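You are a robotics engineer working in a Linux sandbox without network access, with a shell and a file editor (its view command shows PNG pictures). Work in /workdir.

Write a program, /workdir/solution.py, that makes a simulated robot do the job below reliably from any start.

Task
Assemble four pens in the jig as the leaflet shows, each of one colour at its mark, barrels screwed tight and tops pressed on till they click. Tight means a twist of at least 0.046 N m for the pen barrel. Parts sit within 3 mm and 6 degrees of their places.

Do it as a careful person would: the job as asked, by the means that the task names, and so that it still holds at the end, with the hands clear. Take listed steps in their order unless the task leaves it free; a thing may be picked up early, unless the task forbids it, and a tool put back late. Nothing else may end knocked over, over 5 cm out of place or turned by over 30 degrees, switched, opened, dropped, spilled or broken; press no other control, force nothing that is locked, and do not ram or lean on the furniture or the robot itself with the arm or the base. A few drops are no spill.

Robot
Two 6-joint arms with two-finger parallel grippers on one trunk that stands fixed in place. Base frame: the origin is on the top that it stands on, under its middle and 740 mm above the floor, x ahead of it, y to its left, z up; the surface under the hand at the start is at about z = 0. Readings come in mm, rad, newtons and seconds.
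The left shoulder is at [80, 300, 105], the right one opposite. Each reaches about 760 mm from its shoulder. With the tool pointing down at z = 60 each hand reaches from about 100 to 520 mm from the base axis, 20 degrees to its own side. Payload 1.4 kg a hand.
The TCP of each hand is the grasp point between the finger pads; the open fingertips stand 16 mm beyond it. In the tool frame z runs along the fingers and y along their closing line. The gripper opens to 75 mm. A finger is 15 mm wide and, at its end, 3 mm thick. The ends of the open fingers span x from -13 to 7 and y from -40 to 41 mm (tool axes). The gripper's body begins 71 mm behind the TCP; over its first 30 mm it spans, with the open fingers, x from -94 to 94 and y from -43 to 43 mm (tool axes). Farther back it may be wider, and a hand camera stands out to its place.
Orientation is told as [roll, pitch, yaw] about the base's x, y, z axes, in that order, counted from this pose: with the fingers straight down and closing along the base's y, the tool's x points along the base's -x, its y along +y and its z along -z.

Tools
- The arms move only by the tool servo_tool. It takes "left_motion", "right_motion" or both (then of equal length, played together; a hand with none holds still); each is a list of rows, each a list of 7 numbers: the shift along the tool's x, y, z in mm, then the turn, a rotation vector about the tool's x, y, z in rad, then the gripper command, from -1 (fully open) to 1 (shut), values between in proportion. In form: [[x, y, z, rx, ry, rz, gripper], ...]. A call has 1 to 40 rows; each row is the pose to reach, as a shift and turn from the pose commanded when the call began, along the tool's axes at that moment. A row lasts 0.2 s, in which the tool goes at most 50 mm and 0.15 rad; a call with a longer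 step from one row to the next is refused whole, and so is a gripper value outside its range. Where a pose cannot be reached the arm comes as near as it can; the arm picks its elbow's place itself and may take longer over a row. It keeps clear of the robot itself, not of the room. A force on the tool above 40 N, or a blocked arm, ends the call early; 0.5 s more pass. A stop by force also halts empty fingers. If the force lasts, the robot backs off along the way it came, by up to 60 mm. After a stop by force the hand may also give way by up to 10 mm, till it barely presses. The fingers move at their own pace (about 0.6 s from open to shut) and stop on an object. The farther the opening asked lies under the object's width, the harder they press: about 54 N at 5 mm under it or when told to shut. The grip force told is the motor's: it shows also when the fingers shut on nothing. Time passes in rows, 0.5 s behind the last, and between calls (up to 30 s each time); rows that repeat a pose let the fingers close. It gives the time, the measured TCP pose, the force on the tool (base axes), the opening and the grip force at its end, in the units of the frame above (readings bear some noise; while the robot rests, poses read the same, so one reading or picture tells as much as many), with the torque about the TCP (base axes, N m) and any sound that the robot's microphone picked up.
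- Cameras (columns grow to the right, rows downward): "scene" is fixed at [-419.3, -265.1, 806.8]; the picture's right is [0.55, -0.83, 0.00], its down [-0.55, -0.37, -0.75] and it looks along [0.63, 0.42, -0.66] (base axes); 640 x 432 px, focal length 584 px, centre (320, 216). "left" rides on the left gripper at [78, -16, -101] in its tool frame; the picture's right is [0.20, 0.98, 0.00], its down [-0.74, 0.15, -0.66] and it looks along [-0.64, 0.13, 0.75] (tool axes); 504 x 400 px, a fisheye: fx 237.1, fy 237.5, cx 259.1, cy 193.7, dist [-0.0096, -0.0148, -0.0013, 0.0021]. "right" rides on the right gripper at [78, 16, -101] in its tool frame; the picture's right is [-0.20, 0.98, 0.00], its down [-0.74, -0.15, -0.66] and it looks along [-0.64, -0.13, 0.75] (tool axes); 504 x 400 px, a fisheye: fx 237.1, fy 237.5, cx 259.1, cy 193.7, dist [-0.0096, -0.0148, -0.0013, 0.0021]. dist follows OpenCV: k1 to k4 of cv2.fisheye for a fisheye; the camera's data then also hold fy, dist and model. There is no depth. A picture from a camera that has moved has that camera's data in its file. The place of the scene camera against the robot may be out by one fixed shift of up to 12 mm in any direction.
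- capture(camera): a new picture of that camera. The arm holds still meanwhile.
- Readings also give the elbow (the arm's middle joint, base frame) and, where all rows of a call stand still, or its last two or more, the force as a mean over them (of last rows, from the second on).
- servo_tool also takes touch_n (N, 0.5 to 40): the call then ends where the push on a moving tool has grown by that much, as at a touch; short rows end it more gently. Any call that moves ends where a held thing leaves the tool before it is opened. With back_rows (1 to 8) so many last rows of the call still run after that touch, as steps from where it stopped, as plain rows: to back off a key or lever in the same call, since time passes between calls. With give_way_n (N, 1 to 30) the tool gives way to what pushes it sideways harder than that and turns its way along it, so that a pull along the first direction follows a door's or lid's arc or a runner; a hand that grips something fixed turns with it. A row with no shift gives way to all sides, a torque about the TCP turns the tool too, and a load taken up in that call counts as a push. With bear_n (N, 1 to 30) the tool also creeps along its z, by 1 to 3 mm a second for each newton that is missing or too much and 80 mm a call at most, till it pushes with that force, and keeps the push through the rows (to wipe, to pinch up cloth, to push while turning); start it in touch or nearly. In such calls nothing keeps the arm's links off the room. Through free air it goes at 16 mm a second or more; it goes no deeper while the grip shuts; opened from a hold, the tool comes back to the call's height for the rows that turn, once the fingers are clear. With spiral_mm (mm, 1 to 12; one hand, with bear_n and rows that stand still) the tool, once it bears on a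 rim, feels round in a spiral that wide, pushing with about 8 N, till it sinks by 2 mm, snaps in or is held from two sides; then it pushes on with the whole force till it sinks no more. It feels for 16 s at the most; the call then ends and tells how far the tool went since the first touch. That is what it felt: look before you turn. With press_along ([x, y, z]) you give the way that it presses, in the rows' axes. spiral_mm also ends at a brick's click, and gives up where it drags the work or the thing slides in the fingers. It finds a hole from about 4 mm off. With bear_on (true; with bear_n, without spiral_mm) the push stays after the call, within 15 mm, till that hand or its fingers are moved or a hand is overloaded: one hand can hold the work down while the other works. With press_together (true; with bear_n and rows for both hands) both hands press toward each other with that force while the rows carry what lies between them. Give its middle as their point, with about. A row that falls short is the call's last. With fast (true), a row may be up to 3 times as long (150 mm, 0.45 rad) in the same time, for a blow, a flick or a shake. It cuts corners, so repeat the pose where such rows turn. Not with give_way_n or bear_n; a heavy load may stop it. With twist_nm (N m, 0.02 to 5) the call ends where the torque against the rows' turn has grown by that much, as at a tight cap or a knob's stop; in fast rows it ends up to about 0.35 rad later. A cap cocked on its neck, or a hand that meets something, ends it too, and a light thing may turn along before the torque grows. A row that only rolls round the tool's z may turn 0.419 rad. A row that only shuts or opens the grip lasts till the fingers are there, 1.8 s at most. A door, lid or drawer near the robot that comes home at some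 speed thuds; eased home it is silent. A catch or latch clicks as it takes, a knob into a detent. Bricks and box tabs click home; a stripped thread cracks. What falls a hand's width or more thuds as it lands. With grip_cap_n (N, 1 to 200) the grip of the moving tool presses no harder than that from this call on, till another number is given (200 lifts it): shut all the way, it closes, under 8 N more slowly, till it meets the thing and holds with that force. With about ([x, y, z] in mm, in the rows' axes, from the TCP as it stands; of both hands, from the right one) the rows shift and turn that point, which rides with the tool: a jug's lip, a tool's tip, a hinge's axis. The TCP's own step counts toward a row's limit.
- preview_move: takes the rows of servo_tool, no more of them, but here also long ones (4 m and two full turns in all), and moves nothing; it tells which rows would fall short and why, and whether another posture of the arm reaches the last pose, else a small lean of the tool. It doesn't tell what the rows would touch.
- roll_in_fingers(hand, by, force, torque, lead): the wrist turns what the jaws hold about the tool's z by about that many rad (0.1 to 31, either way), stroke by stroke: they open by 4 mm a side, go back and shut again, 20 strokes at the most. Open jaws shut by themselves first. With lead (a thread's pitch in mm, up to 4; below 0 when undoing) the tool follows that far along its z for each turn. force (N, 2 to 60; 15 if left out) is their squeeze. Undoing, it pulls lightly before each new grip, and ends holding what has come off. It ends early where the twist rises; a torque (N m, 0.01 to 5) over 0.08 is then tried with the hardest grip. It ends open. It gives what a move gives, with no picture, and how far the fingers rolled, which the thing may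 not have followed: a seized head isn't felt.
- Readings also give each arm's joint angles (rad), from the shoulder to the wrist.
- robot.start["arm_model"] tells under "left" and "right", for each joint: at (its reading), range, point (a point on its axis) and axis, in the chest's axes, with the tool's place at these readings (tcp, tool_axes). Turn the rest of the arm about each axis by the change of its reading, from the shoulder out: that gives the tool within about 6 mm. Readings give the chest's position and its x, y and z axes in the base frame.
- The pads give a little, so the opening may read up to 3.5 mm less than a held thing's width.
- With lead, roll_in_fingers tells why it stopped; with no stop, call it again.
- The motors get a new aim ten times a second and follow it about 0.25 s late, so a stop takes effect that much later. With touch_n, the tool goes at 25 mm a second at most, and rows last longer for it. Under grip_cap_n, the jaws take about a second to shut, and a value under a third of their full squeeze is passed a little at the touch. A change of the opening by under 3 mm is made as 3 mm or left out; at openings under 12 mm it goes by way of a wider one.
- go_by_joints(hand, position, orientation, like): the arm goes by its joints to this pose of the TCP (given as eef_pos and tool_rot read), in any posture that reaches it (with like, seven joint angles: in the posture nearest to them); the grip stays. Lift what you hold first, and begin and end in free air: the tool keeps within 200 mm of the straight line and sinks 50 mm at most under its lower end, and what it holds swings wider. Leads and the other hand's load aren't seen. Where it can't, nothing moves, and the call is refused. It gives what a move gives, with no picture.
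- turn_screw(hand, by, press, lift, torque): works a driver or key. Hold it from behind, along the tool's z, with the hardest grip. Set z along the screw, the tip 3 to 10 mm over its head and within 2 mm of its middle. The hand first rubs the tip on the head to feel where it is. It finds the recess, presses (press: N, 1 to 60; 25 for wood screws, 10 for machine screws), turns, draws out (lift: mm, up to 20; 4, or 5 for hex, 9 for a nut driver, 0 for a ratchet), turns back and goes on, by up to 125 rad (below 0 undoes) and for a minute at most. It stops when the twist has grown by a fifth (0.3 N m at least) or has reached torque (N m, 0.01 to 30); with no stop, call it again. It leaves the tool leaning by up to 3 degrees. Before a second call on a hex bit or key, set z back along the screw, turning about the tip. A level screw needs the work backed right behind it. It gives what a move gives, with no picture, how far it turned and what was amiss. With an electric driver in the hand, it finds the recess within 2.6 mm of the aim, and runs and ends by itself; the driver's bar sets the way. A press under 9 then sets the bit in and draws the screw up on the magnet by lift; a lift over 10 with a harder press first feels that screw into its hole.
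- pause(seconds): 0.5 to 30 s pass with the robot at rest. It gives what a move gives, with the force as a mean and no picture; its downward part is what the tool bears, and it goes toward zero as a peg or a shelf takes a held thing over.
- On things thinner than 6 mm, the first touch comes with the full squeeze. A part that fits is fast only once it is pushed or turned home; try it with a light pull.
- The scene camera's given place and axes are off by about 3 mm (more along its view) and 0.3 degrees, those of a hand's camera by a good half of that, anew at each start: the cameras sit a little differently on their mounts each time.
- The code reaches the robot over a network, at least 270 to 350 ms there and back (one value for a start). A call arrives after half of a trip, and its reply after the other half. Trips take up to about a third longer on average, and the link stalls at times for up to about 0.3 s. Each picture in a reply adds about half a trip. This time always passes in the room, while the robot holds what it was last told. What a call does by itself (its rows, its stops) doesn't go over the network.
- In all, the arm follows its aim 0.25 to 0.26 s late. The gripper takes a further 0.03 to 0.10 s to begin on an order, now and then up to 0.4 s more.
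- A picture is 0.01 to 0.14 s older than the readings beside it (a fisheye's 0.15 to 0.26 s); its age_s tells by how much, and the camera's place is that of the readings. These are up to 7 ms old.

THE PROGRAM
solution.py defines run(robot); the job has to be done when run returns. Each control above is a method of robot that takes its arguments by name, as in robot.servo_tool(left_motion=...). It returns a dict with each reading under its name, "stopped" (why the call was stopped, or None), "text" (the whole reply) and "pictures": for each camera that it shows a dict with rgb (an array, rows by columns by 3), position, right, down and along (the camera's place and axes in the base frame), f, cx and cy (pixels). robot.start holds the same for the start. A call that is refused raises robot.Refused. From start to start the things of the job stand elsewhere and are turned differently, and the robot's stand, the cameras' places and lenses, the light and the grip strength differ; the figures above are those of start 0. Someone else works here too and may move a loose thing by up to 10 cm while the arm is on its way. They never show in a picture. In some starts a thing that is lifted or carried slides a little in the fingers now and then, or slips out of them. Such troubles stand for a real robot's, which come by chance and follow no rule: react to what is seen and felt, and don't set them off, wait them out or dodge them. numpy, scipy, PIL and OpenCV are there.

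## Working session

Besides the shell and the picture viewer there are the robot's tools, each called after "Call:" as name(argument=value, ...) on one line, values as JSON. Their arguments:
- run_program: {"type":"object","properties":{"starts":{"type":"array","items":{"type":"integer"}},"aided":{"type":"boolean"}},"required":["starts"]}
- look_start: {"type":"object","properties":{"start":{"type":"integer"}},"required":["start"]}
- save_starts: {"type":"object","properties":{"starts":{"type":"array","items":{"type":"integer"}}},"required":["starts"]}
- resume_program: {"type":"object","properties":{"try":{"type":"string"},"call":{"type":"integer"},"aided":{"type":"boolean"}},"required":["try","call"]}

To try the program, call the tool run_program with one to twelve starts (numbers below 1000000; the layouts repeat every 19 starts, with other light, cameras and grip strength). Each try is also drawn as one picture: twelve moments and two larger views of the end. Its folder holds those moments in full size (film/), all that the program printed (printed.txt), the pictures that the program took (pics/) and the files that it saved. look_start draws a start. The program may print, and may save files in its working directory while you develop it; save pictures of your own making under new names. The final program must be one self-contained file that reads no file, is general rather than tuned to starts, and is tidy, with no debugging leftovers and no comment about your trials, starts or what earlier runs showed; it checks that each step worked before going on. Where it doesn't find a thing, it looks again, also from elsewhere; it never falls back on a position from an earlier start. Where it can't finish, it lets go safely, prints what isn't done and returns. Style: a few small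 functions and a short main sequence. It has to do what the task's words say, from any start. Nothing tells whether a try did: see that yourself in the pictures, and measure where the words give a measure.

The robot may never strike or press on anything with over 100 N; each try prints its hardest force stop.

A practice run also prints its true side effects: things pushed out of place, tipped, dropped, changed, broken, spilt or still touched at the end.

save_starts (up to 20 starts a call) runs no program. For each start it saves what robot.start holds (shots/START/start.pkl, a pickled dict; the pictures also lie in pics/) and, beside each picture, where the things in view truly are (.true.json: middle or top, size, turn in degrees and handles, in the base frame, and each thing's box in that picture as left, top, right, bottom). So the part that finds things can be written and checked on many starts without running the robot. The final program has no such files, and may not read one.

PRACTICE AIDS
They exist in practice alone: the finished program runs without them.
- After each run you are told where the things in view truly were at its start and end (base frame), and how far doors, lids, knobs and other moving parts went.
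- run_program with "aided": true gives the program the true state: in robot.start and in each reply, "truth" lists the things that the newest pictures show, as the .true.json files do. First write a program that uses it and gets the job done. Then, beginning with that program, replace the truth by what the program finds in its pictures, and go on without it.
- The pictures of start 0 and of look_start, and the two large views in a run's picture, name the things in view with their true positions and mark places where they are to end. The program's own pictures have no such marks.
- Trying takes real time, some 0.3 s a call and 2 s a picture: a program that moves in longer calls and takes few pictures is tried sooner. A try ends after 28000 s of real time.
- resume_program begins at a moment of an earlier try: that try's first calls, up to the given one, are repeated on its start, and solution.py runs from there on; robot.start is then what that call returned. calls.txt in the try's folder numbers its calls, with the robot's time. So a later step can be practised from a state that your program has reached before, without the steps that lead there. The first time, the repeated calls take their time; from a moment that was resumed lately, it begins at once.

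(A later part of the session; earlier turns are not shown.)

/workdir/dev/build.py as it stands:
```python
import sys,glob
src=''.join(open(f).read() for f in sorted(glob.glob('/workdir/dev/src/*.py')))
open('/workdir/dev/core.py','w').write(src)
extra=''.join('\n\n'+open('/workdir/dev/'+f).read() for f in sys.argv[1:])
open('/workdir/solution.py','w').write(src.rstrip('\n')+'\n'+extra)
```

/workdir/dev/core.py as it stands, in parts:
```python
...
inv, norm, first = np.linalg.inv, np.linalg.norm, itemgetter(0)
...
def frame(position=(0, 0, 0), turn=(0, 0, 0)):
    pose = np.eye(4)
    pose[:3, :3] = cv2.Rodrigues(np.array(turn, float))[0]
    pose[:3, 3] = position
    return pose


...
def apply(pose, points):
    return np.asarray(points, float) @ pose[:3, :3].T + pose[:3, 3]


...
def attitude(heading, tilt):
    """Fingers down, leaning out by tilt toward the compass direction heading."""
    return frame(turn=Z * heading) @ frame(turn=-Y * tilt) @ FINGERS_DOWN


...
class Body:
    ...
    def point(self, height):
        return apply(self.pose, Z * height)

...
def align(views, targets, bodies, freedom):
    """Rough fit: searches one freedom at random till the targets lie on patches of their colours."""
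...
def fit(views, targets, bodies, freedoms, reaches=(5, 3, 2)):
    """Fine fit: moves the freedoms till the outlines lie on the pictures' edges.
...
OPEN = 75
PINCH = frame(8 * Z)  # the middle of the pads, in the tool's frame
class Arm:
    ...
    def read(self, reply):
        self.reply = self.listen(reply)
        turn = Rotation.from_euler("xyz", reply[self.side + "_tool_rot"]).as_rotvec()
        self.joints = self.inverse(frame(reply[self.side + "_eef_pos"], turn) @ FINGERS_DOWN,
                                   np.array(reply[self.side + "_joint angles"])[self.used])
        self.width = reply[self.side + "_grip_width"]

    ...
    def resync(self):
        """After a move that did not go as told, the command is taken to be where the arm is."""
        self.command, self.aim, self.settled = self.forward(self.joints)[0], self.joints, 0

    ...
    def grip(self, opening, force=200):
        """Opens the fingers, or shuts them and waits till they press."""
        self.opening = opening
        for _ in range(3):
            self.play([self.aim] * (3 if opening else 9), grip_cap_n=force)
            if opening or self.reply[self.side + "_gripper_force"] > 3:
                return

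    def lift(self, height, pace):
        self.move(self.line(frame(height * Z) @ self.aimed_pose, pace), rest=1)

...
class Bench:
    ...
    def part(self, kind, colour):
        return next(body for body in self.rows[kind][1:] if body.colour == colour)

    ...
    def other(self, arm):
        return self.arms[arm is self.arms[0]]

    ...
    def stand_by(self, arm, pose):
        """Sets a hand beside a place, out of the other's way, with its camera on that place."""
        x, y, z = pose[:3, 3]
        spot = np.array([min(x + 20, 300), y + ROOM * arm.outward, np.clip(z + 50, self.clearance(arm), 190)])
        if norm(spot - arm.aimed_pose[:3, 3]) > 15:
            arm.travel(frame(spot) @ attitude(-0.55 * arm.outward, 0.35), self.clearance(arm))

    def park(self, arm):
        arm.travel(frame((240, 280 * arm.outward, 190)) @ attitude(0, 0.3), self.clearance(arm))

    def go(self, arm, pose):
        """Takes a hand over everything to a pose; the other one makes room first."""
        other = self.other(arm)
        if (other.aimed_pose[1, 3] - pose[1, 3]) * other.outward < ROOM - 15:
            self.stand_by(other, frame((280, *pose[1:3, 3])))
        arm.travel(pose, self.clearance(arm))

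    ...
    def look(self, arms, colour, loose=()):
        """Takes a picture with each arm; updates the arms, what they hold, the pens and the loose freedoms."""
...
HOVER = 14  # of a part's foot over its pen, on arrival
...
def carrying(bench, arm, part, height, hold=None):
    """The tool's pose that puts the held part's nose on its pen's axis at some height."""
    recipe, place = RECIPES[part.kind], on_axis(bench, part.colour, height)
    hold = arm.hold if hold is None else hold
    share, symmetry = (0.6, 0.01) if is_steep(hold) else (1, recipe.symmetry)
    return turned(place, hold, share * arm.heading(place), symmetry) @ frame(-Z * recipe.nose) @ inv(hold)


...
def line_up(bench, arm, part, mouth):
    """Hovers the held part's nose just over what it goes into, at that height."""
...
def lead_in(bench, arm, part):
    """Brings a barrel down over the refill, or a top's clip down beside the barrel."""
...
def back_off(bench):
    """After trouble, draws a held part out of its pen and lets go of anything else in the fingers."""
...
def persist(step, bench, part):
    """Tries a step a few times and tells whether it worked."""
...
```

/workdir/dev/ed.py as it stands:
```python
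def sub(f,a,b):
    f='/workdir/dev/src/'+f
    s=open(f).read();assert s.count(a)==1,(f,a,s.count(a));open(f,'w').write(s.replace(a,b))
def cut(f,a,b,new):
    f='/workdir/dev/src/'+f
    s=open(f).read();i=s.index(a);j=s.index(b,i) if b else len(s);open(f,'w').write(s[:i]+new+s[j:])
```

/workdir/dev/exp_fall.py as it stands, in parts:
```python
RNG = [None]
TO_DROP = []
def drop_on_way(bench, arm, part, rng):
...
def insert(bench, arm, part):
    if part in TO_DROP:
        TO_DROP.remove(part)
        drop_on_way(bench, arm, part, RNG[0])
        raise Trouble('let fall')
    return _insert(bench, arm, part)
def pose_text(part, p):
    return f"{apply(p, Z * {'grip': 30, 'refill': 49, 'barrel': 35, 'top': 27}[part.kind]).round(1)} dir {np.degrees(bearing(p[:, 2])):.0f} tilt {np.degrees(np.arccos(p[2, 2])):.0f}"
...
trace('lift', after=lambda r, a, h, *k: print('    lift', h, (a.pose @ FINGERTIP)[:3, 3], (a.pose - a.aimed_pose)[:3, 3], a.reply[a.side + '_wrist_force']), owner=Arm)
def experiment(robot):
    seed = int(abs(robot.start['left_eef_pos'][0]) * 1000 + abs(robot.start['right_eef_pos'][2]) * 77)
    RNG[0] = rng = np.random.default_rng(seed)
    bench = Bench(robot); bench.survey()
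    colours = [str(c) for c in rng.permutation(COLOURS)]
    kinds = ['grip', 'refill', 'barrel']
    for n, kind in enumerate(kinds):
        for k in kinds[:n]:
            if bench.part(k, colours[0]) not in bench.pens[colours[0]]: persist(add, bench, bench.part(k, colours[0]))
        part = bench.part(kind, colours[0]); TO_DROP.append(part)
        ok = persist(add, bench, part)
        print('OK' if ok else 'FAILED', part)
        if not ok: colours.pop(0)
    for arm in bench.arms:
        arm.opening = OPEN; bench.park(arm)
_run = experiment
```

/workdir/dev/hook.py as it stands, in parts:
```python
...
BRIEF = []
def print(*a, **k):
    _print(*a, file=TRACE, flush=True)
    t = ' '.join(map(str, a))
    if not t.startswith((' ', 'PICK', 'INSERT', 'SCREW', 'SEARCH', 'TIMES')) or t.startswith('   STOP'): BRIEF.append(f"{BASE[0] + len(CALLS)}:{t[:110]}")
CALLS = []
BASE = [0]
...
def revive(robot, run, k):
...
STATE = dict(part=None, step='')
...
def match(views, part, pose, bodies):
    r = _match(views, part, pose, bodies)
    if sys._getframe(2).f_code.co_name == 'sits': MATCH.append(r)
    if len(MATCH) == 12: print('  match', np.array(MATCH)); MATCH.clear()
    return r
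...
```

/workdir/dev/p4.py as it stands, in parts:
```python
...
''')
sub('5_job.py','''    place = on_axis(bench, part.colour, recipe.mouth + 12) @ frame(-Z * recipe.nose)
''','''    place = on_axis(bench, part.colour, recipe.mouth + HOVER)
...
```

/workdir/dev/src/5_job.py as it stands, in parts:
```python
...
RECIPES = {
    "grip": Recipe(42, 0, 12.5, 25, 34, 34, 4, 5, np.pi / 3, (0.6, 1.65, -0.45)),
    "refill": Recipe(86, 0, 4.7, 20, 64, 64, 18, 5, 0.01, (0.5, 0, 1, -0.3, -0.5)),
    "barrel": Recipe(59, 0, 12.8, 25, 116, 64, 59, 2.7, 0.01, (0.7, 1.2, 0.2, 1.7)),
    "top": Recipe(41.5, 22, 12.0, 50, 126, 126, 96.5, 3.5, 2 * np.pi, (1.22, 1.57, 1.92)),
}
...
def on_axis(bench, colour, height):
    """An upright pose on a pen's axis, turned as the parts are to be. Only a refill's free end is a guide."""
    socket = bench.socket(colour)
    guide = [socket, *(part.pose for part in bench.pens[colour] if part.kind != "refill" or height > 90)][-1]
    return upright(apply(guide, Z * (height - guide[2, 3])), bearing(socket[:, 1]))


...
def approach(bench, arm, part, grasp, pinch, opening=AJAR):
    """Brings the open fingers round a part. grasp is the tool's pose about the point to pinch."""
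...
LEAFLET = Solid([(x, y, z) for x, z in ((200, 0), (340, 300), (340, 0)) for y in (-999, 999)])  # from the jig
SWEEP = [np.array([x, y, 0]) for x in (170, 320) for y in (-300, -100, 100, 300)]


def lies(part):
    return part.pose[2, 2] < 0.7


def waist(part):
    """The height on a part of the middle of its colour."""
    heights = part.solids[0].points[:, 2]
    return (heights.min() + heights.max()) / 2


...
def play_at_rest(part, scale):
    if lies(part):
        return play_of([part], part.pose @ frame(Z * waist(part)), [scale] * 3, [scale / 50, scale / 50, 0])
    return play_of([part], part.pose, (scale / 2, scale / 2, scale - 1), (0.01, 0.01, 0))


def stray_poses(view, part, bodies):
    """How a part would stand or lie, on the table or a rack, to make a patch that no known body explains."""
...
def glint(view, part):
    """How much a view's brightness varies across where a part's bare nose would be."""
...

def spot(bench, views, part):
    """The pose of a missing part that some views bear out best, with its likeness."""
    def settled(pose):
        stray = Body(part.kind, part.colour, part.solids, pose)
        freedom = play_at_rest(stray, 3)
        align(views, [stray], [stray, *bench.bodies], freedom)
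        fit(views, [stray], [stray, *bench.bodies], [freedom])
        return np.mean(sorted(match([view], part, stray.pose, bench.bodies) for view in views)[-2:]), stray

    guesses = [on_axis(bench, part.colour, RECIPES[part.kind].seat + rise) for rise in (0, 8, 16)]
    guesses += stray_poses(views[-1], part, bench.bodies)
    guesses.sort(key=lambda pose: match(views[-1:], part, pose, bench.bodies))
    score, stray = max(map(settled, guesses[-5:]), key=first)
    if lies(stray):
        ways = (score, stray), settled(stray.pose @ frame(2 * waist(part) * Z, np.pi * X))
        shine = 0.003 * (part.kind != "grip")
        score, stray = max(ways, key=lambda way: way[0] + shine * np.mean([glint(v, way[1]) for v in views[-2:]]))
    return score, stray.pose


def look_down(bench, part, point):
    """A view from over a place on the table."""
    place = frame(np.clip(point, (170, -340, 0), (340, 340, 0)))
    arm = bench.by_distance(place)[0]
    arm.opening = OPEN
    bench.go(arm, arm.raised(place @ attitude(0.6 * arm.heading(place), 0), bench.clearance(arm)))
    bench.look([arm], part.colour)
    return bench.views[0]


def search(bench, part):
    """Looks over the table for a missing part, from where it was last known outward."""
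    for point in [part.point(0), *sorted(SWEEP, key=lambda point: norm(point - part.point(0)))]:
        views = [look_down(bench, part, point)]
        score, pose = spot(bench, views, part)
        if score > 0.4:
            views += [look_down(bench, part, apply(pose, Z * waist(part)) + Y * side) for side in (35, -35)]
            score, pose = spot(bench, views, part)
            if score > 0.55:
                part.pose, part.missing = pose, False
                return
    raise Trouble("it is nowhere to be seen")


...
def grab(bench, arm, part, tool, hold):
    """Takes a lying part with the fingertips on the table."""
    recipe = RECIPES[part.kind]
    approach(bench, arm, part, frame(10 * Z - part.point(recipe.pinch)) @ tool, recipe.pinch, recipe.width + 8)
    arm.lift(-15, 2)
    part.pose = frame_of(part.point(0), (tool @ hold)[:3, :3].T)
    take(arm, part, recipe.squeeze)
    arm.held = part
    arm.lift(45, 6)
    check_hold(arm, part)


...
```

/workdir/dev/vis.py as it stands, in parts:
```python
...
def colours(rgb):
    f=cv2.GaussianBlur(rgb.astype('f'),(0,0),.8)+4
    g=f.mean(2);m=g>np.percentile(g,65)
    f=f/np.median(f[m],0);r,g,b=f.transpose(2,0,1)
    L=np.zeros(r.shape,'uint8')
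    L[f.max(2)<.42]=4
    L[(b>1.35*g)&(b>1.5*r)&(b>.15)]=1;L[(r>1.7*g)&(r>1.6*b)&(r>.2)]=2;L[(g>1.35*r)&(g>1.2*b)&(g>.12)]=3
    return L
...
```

View /tmp/a.png

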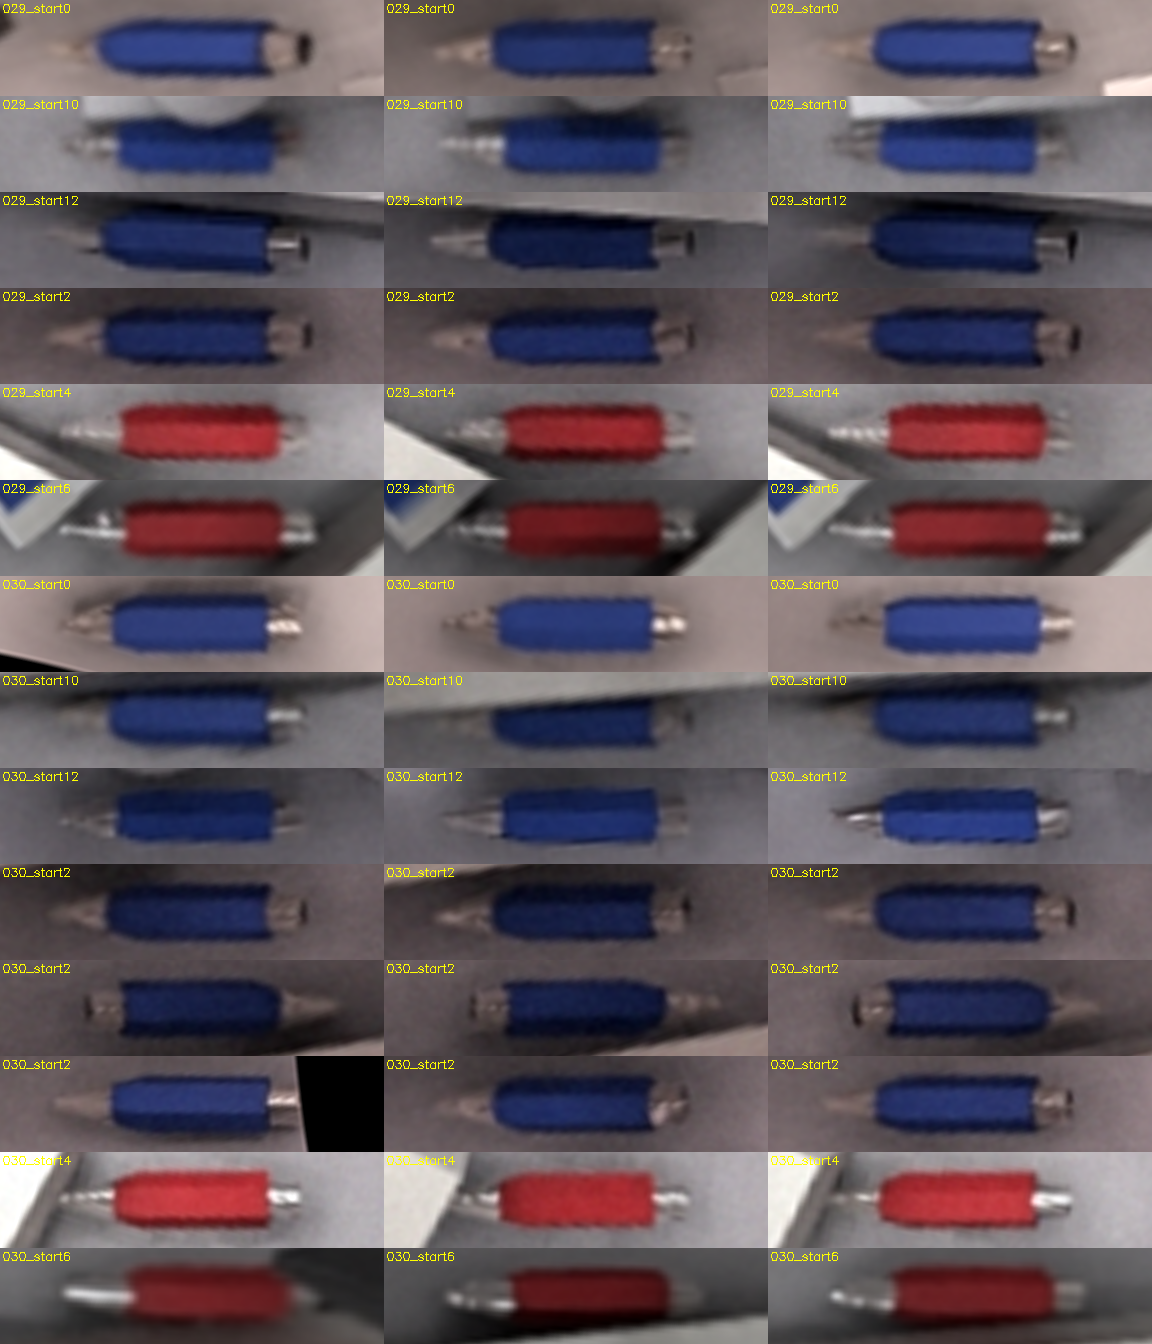

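```bash
cd /workdir/dev; cat > /tmp/e.py <<'EOF'
import sys; sys.path.insert(0,'/workdir/dev')
from ed import *
cut('5_job.py','def spot(','def look_down(','''def spot(bench, views, part):
    """The likeness and pose of a missing part, as some views bear them out best.

    Which way round it lies shows in a grip's tapered outline and in the others' bright noses."""
    def settled(pose):
        stray = Body(part.kind, part.colour, part.solids, pose)
        freedom = play_at_rest(stray, 3)
        align(views, [stray], [stray, *bench.bodies], freedom)
        support = fit(views, [stray], [stray, *bench.bodies], [freedom])[stray]
        score = np.mean(sorted(match([view], part, stray.pose, bench.bodies) for view in views)[-2:])
        cue = support / 500 if part.kind == "grip" else np.mean([glint(view, stray) for view in views[-2:]]) / 330
        return score, cue, stray

    guesses = [on_axis(bench, part.colour, RECIPES[part.kind].seat + rise) for rise in (0, 8, 16)]
    guesses += [pose for pose in stray_poses(views[-1], part, bench.bodies)
                if (abs(apply(pose, Z * waist(part)) - bench.middle)[:2] < WORK_AREA).all()]
    guesses.sort(key=lambda pose: match(views[-1:], part, pose, bench.bodies))
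    best = max(map(settled, guesses[-5:]), key=first)
    if lies(best[2]):
        best = max(best, settled(best[2].pose @ frame(2 * waist(part) * Z, np.pi * X)), key=lambda way: sum(way[:2]))
    return best[0], best[2].pose


''')
sub('5_job.py','''SWEEP = [np.array([x, y, 0]) for x in (170, 320) for y in (-300, -100, 100, 300)]
''','''WORK_AREA = (220, 300)  # each way from the jig
SWEEP = [np.array([x, y, 0]) for x in (-70, 90) for y in (-240, -80, 80, 240)]
''')
sub('5_job.py','''*sorted(SWEEP, key=''','''*sorted(SWEEP + bench.middle, key=''')
sub('5_job.py','''    approach(bench, arm, part, frame(10 * Z - part.point(recipe.pinch)) @ tool, recipe.pinch, recipe.width + 8)
    arm.lift(-15, 2)
''','''    above = frame((recipe.width + 4) * Z - part.point(recipe.pinch)) @ tool
    approach(bench, arm, part, above, recipe.pinch, recipe.width + 8)
    arm.lift(-recipe.width - 9, 2)
''')
EOF
python3 /tmp/e.py; python3 build.py hook.py exp_fall.py; python3 - <<'EOF'
s=open('/workdir/dev/exp_fall.py').read()
i=s.index('def experiment')
open('/workdir/dev/exp_watch.py','w').write(s[s.index('def pose_text'):i])
EOF
python3 build.py hook.py exp_watch.py
```

```text
(no output)
```

Call:
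run_program(starts=[508])

```text
start 508: the program ran to its end; ended at 2270 s after 760 calls; force stops 0; side effects: none; picture: runs/031_start508/film.png
truly, at the start (base frame, mm): pen grip middle [305.0, 205.0, 33.0], turned -90.0 degrees; ink refill middle [254.0, 264.0, 52.0], turned -90.0 degrees; pen grip middle [205.0, 205.0, 33.0], turned -80.0 degrees; ink refill middle [354.0, 264.0, 52.0], turned -90.0 degrees; pen grip middle [355.0, 205.0, 33.0], turned -70.0 degrees; ink refill middle [204.0, 264.0, 52.0], turned -90.0 degrees; pen grip middle [255.0, 205.0, 33.0], turned -60.0 degrees; ink refill middle [304.0, 264.0, 52.0], turned -90.0 degrees; pen barrel middle [355.0, -160.0, 38.0], turned -90.0 degrees; pen top middle [205.0, -232.0, 42.0], turned -90.0 degrees; pen barrel middle [255.0, -160.0, 38.0], turned -90.0 degrees; pen top middle [305.0, -232.0, 42.0], turned -90.0 degrees; pen barrel middle [305.0, -160.0, 38.0], turned -90.0 degrees; pen top middle [255.0, -232.0, 42.0], turned -90.0 degrees; pen barrel middle [205.0, -160.0, 38.0], turned -90.0 degrees; pen top middle [355.0, -232.0, 42.0], turned -90.0 degrees
truly, at the end (base frame, mm): pen grip middle [230.0, 104.0, 34.0], turned -90.0 degrees; pen grip middle [230.0, 48.0, 34.0], turned -30.0 degrees; pen grip middle [230.0, -8.0, 34.0], turned -89.0 degrees; pen grip middle [230.0, -64.0, 34.0], turned -90.0 degrees; pen barrel middle [230.0, 104.0, 91.0], turned -53.0 degrees; pen top middle [230.0, 102.0, 124.0], turned -91.0 degrees; pen barrel middle [230.0, 48.0, 91.0], turned -75.0 degrees; pen top middle [230.0, 46.0, 124.0], turned -91.0 degrees; pen barrel middle [230.0, -8.0, 91.0], turned -73.0 degrees; pen top middle [230.0, -10.0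, 124.0], turned -91.0 degrees; pen barrel middle [230.0, -64.0, 91.0], turned -67.0 degrees; pen top middle [230.0, -66.0, 124.0], turned -90.0 degrees; large thumb nut middle [220.0, 430.0, 16.0], turned 90.0 degrees; large thumb nut middle [280.0, 430.0, 16.0], turned 90.0 degrees; leaflet middle [529.0, -8.0, 133.0], turned -92.0 degrees; clamp bar middle [410.0, 650.0, 22.0], turned -90.0 degrees
760:All four pens are assembled. | real 1477
```

```bash
cd /workdir/runs; sed -n 186,200p 027_start508/calls.txt | cut -c1-200; cat 027_start508/printed.txt | head; grep -n -E "^(PICK|INSERT)" 031_start508/trace.txt | head -20; grep -A6 "PICK red refill" 031_start508/trace.txt | cut -c1-120;  grep -B3 "INSERT red refill" 031_start508/trace.txt | cut -c1-120; sed -n '/PICK red refill/,/INSERT red refill/p' 031_start508/trace.txt | grep look | cut -c1-40
```

```text
186 528.0 s capture
187 531.0 s servo_tool
188 533.7 s servo_tool
189 535.9 s servo_tool
190 539.5 s servo_tool
191 542.2 s servo_tool
192 543.8 s servo_tool
193 545.9 s servo_tool
194 547.7 s servo_tool
195 549.9 s servo_tool
196 552.0 s servo_tool
197 559.1 s servo_tool
198 563.6 s servo_tool
199 565.2 s servo_tool
200 565.5 s capture
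red refill: the left arm did not get through: stopped in row 11 (left hand): the held thing left the tool; the commanded pose is now the measured one
red refill: it is not in the fingers
red refill: it is not where it was seen
red refill: it is not where it was seen
red refill: it is not where it was seen
red refill: it is not where it was seen
Not done: the red pen, from fitting its refill
14:PICK black grip call 15 robot None real 41
21:INSERT black grip call 22 robot 81.4 real 58
32:PICK green grip call 38 robot None real 85
39:INSERT green grip call 46 robot 144.1 real 98
51:PICK red grip call 63 robot None real 132
58:INSERT red grip call 71 robot 212.2 real 146
70:PICK blue grip call 88 robot None real 179
77:INSERT blue grip call 96 robot 279.6 real 192
88:PICK black refill call 113 robot None real 219
95:INSERT black refill call 121 robot 337.7 real 229
107:PICK green refill call 140 robot None real 261
118:INSERT green refill call 152 robot 428.0 real 279
130:PICK red refill call 170 robot None real 310
143:INSERT red refill call 184 robot 515.3 real 329
154:PICK blue refill call 200 robot None real 354
165:INSERT blue refill call 212 robot 587.5 real 372
179:PICK blue barrel call 233 robot None real 410
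188:INSERT blue barrel call 242 robot 668.5 real 427
204:PICK red barrel call 267 robot None real 483
213:INSERT red barrel call 277 robot 774.6 real 502
PICK red refill call 170 robot None real 310
  plan [('left', 5, -28), ('left', 5, 0), ('left', 5, -57), ('left', 5, 17), ('left', 5, 28)]
  look 33 call 174 sup 67/336 miss [ 0.74  0.15 32.9 ] foot 3.0 lean [-0.02 -0.01] off [ -3.   2. -11.  -5.  35. -17.] s
    settle [-0.12 -0.89 -0.21] [ 0.83  0.4   0.22 -0.07 -4.43 -2.04]
  look 34 call 176 sup 65/218 miss [ 0.19  1.03 -0.28] foot 3.0 lean [-0.02 -0.01] off [ -5.   3. -12.  -3.  32. -18.] s
    settle [-0.28 -0.95  0.08] [ 0.6  -0.77  0.42  0.13 -4.51  1.2 ]
  look 35 call 178 sup 64/217 miss [ 0.63  1.56 -0.02] foot 3.0 lean [-0.02 -0.01] off [ -4.   4. -13.  -2.  29. -19.] s
  look 37 call 182 sup 66/216 miss [0.62 0.3  0.6 ] foot 3.0 lean [-0.02 -0.01] off [ -4.   2. -11.  -4.  31. -17.] sock
    grip (0, 20) 4.6 32.4
    lift 36 [360.29 269.24 118.26] [ 2.08 -0.22  0.69] [0.1, -0.4, -0.8]
INSERT red refill call 184 robot 515.3 real 329
  look 33 call 174 sup 67/336 miss [ 0.7
  look 34 call 176 sup 65/218 miss [ 0.1
  look 35 call 178 sup 64/217 miss [ 0.6
  look 36 call 180 sup 66/215 miss [-0.0
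  look 37 call 182 sup 66/216 miss [0.62
```

```bash
cd /workdir/dev; cat > exp_508.py <<'EOF'
def experiment(robot):
    print('  start:', robot.start.get('stopped'), robot.start['left_grip_width'])
    bench = revive(robot, '031_start508', 37)
    for arm in bench.arms:
        arm.read(robot.start); arm.resync()
    part = bench.part('refill', 'red'); arm = bench.arms[0]
    STATE.update(part=part, step='resume')
    arm.held, arm.opening = part, 0
    arm.hold = PINCH @ inv(attitude(0, 0.1)) @ frame(-Z * 86)
    bench.views = []
    back_off(bench)
    print('OK' if persist(add, bench, part) else 'FAILED', part)
    for arm in bench.arms:
        arm.opening = OPEN; bench.park(arm)
_run = experiment
EOF
python3 build.py hook.py exp_watch.py exp_508.py; ls /workdir/runs/027_start508
```

```text
calls.txt
film
film.png
pics
printed.txt
solution.py
```

Call:
resume_program(try="027_start508", call=190)

```text
start 508: the program ran to its end; ended at 725 s after 68 calls; force stops 0; side effects: none; picture: runs/032_start508/film.png
truly, at the start (base frame, mm): pen grip middle [305.0, 205.0, 33.0], turned -90.0 degrees; ink refill middle [254.0, 264.0, 52.0], turned -90.0 degrees; pen grip middle [205.0, 205.0, 33.0], turned -80.0 degrees; ink refill middle [354.0, 264.0, 52.0], turned -90.0 degrees; pen grip middle [355.0, 205.0, 33.0], turned -70.0 degrees; ink refill middle [204.0, 264.0, 52.0], turned -90.0 degrees; pen grip middle [255.0, 205.0, 33.0], turned -60.0 degrees; ink refill middle [304.0, 264.0, 52.0], turned -90.0 degrees; pen barrel middle [355.0, -160.0, 38.0], turned -90.0 degrees; pen top middle [205.0, -232.0, 42.0], turned -90.0 degrees; pen barrel middle [255.0, -160.0, 38.0], turned -90.0 degrees; pen top middle [305.0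, -232.0, 42.0], turned -90.0 degrees; pen barrel middle [305.0, -160.0, 38.0], turned -90.0 degrees; pen top middle [255.0, -232.0, 42.0], turned -90.0 degrees; pen barrel middle [205.0, -160.0, 38.0], turned -90.0 degrees; pen top middle [355.0, -232.0, 42.0], turned -90.0 degrees
truly, at the end (base frame, mm): pen grip middle [230.0, 104.0, 34.0], turned -90.0 degrees; ink refill middle [254.0, 264.0, 52.0], turned -90.0 degrees; pen grip middle [230.0, 48.0, 34.0], turned -30.0 degrees; ink refill middle [232.0, 47.0, 67.0], turned -74.0 degrees; pen grip middle [230.0, -8.0, 34.0], turned -90.0 degrees; ink refill middle [230.0, -8.0, 67.0], turned -154.0 degrees; pen grip middle [230.0, -64.0, 34.0], turned -90.0 degrees; ink refill middle [229.0, -62.0, 67.0], turned -125.0 degrees; pen barrel middle [355.0, -160.0, 38.0], turned -90.0 degrees; pen top middle [205.0, -232.0, 42.0], turned -90.0 degrees; pen barrel middle [255.0, -160.0, 38.0], turned -90.0 degrees; pen top middle [305.0, -232.0, 42.0], turned -90.0 degrees; pen barrel middle [305.0, -160.0, 38.0], turned -90.0 degrees; pen top middle [255.0, -232.0, 42.0], turned -90.0 degrees; pen barrel middle [205.0, -160.0, 38.0], turned -90.0 degrees; pen top middle [355.0, -232.0, 42.0], turned -90.0 degrees
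246:OK red refill | real 366
```

```bash
cd /workdir/runs; grep -v "settle\|truth " 032_start508/trace.txt | cut -c1-170
```

```text
  start: stopped in row 11 (left hand): the held thing left the tool; the commanded pose is now the measured one 0.0
    grip (36,) 36.0 0.1
    lift 30 [294.79  71.51 250.49] [ 1.45 -2.12  1.12] [0.9, 1.0, 0.1]
SEARCH red refill call 187 robot 544.9 real 259
  look 1 call 190 sup 0/898 miss [ 13.66   9.33 -78.08] foot 138.5 lean [-0.13  0.17] off [  1.   6. -16.  -3.  35. -16.] sock 
  spot 1 0.78 [278.6 118.9   3.5] dir 160 tilt 90
  look 2 call 193 sup 0/889 miss [-50.16 -58.94 -79.43] foot 138.5 lean [-0.13  0.17] off [  0.   3. -13.  -4.  35. -18.] sock 
  look 3 call 196 sup 0/870 miss [-22.04   6.77 -75.97] foot 138.5 lean [-0.13  0.17] off [ -2.   3. -13.  -8.  38. -16.] sock 
  spot 3 0.85 [278.  118.8   5.4] dir 161 tilt 87
PICK_UP red refill call 196 robot None real 268
  GRAB left 90.0 [-60.2   0.   13.2] [278.  118.8   5.4] dir 161 tilt 87
  look 4 call 200 sup 60/797 miss [19.41 -2.09 47.49] foot 3.6 lean [-0.94  0.32] off [ -0.   0. -10.  -9.  38. -17.] sock 
  look 5 call 202 sup 58/538 miss [25.31 -0.33 12.55] foot 3.3 lean [-0.95  0.32] off [  1.   2. -10.  -9.  37. -17.] sock 
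    lift -13.7 [265.77 123.48   4.75] [-1.27  1.29  5.89] [-0.4, -0.7, 4.9]
    grip (0, 20) 4.6 24.5
    lift 45 [266.87 121.38  42.24] [-0.11 -0.74 -1.63] [-0.2, -1.1, -2.0]
  held [-61.99   0.06  13.61] 4.6
  PUT left [335.7 -11.9   2.3] dir 72 tilt 90
  look 6 call 209 sup 36/268 miss [  80.57 -105.98  -25.31] lean [0.31 0.95] hold [24.51 -0.11  4.31] [ 1. -0.] pen [-0.42  0.15] foot 38.7
  look 7 call 211 sup 36/277 miss [  84.59 -107.69  -29.5 ] lean [0.31 0.95] hold [24.8  -0.24  3.36] [ 1. -0.] pen [-0.24 -0.15] foot 34.5
    grip (36,) 35.6 0.1
    lift 30 [341.06  -0.91  27.91] [ 1.35 -0.36 -1.46] [1.6, -3.5, -0.6]
  GRAB left 57.0 [71.88  0.   62.72] [335.7 -11.9   2.3] dir 72 tilt 90
  look 8 call 220 sup 41/331 miss [-20.59  -3.28  41.88] foot 3.0 lean [0.32 0.95] off [ -7.  32. -32.  15.  30. -20.] sock 
  look 9 call 222 sup 53/308 miss [-4.91 -1.56 14.95] foot 2.8 lean [0.32 0.95] off [ -6.  31. -30.  15.  32. -18.] sock 
    lift -13.7 [343.08  24.89   0.83] [-0.08  0.56  2.57] [-0.2, -0.5, 0.3]
    grip (0, 20) 4.6 24.2
    lift 45 [344.87  24.32  42.11] [ 1.75 -0.03 -1.15] [2.1, -0.1, -1.5]
  held [73.98  0.32 60.33] 4.6
INSERT red refill call 225 robot 652.1 real 318
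  look 10 call 232 sup 83/1362 miss [-0.   -2.26 15.48] lean [-0.02  0.04] hold [-0.05 -0.16  8.4 ] [-0.83 -0.  ] pen [-0.12 -0.15] foot 79.5
  look 11 call 236 sup 83/1389 miss [-1.75  0.86  6.01] lean [ 0.02 -0.01] hold [-0.49 -0.12  9.2 ] [-0.84 -0.  ] pen [ 0.12 -0.12] foot 70.0
  look 12 call 239 sup 83/1378 miss [0.33 1.23 4.95] lean [ 0.   -0.01] hold [-0.5  -0.14  9.37] [-0.85 -0.  ] pen [-0.1  -0.08] foot 68.9
  lower 55 got 55.8 off [0.56 1.2 ] F [-0.3, -1.1, 0.1] w 4.6
  lower 32 got 30.4 off [0.38 1.11] F [-1.1, -2.3, -0.9] w 4.5
  lower 14 got 16.5 off [ 3.77 -3.75] F [-0.6, -4.1, 0.5] w 4.7
    grip (36,) 35.8 0.1
    lift 30 [237.87  51.4  134.64] [ 2.27 -0.86  3.82] [-0.5, 1.0, -0.1]
  look 13 call 246 sup 122/1412 miss [24.9  -0.46 26.12] foot 18.0 lean [ 0.03 -0.03] off [  8.  -0.  -3.  -9.  44. -18.] sock [ 1.42 -0.92]
  match [0.59 0.55 0.5  0.46 0.42 0.37 0.34 0.3  0.27 0.24 0.21 0.19]
OK red refill
TIMES {'capture': [20, 16.122533798217773, 0], 'servo_tool': [48, 84.12851405143738, 619]} total 366.03001070022583 cpu 12.050426114
```

View /workdir/runs/032_start508/film.png

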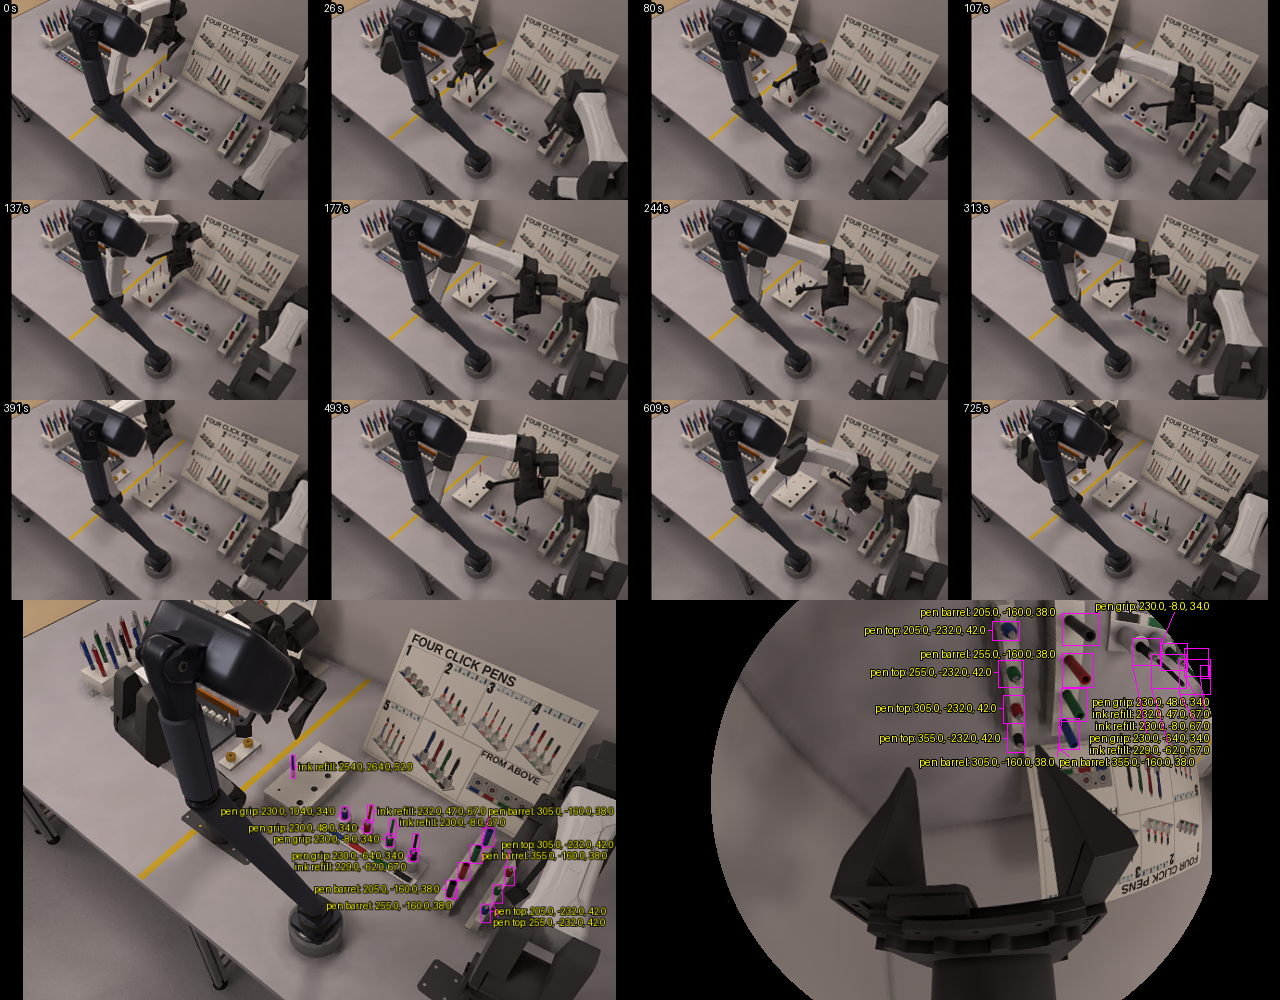

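```bash
cd /workdir/dev; python3 - <<'EOF'
s=open('exp_fall.py').read()
s=s.replace('''        drop_on_way(bench, arm, part, RNG[0])
''','''        mode = RNG[0].choice(['rack', 'pen', 'pen', 'way'])
        if mode == 'way': drop_on_way(bench, arm, part, RNG[0])
        else:
            recipe = RECIPES[part.kind]
            if mode == 'pen':
                bench.go(arm, carrying(bench, arm, part, recipe.summit + recipe.nose + HOVER))
                if RNG[0].random() < 0.5:
                    bench.stand_by(bench.other(arm), on_axis(bench, part.colour, recipe.summit))
                    bench.look([arm, bench.other(arm)], part.colour); lead_in(bench, arm, part); line_up(bench, arm, part, recipe.mouth); mode = 'mouth'
            arm.grip(26); arm.lift(40, 8); arm.grip(0, 25)
            d = arm.robot.capture(camera='scene')
            print('DROP', mode, part)
            print('   truth', [(t['centre'], t['yaw'], t['tilt']) for t in d.get('truth') or [] if part.kind in t['name']])
''')
s=s.replace('''        if not ok: colours.pop(0)
''','''        if not ok: colours.pop(0)
    if ok and persist(screw, bench, part):
        part = bench.part('top', colours[0]); TO_DROP.append(part)
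        print('OK' if persist(cap, bench, part) else 'FAILED', part)
''')
open('exp_fall2.py','w').write(s)
s=open('hook.py').read()
s=s.replace("""BRIEF.append(f"{BASE[0] + len(CALLS)}:{t[:110]}")""","""BRIEF.append(f"{BASE[0] + len(CALLS)}:{t[:60]}") if not (BRIEF and BRIEF[-1].endswith(t[:60])) else 0""")
open('hook.py','w').write(s)
EOF
python3 build.py hook.py exp_fall2.py
```

```text
(no output)
```

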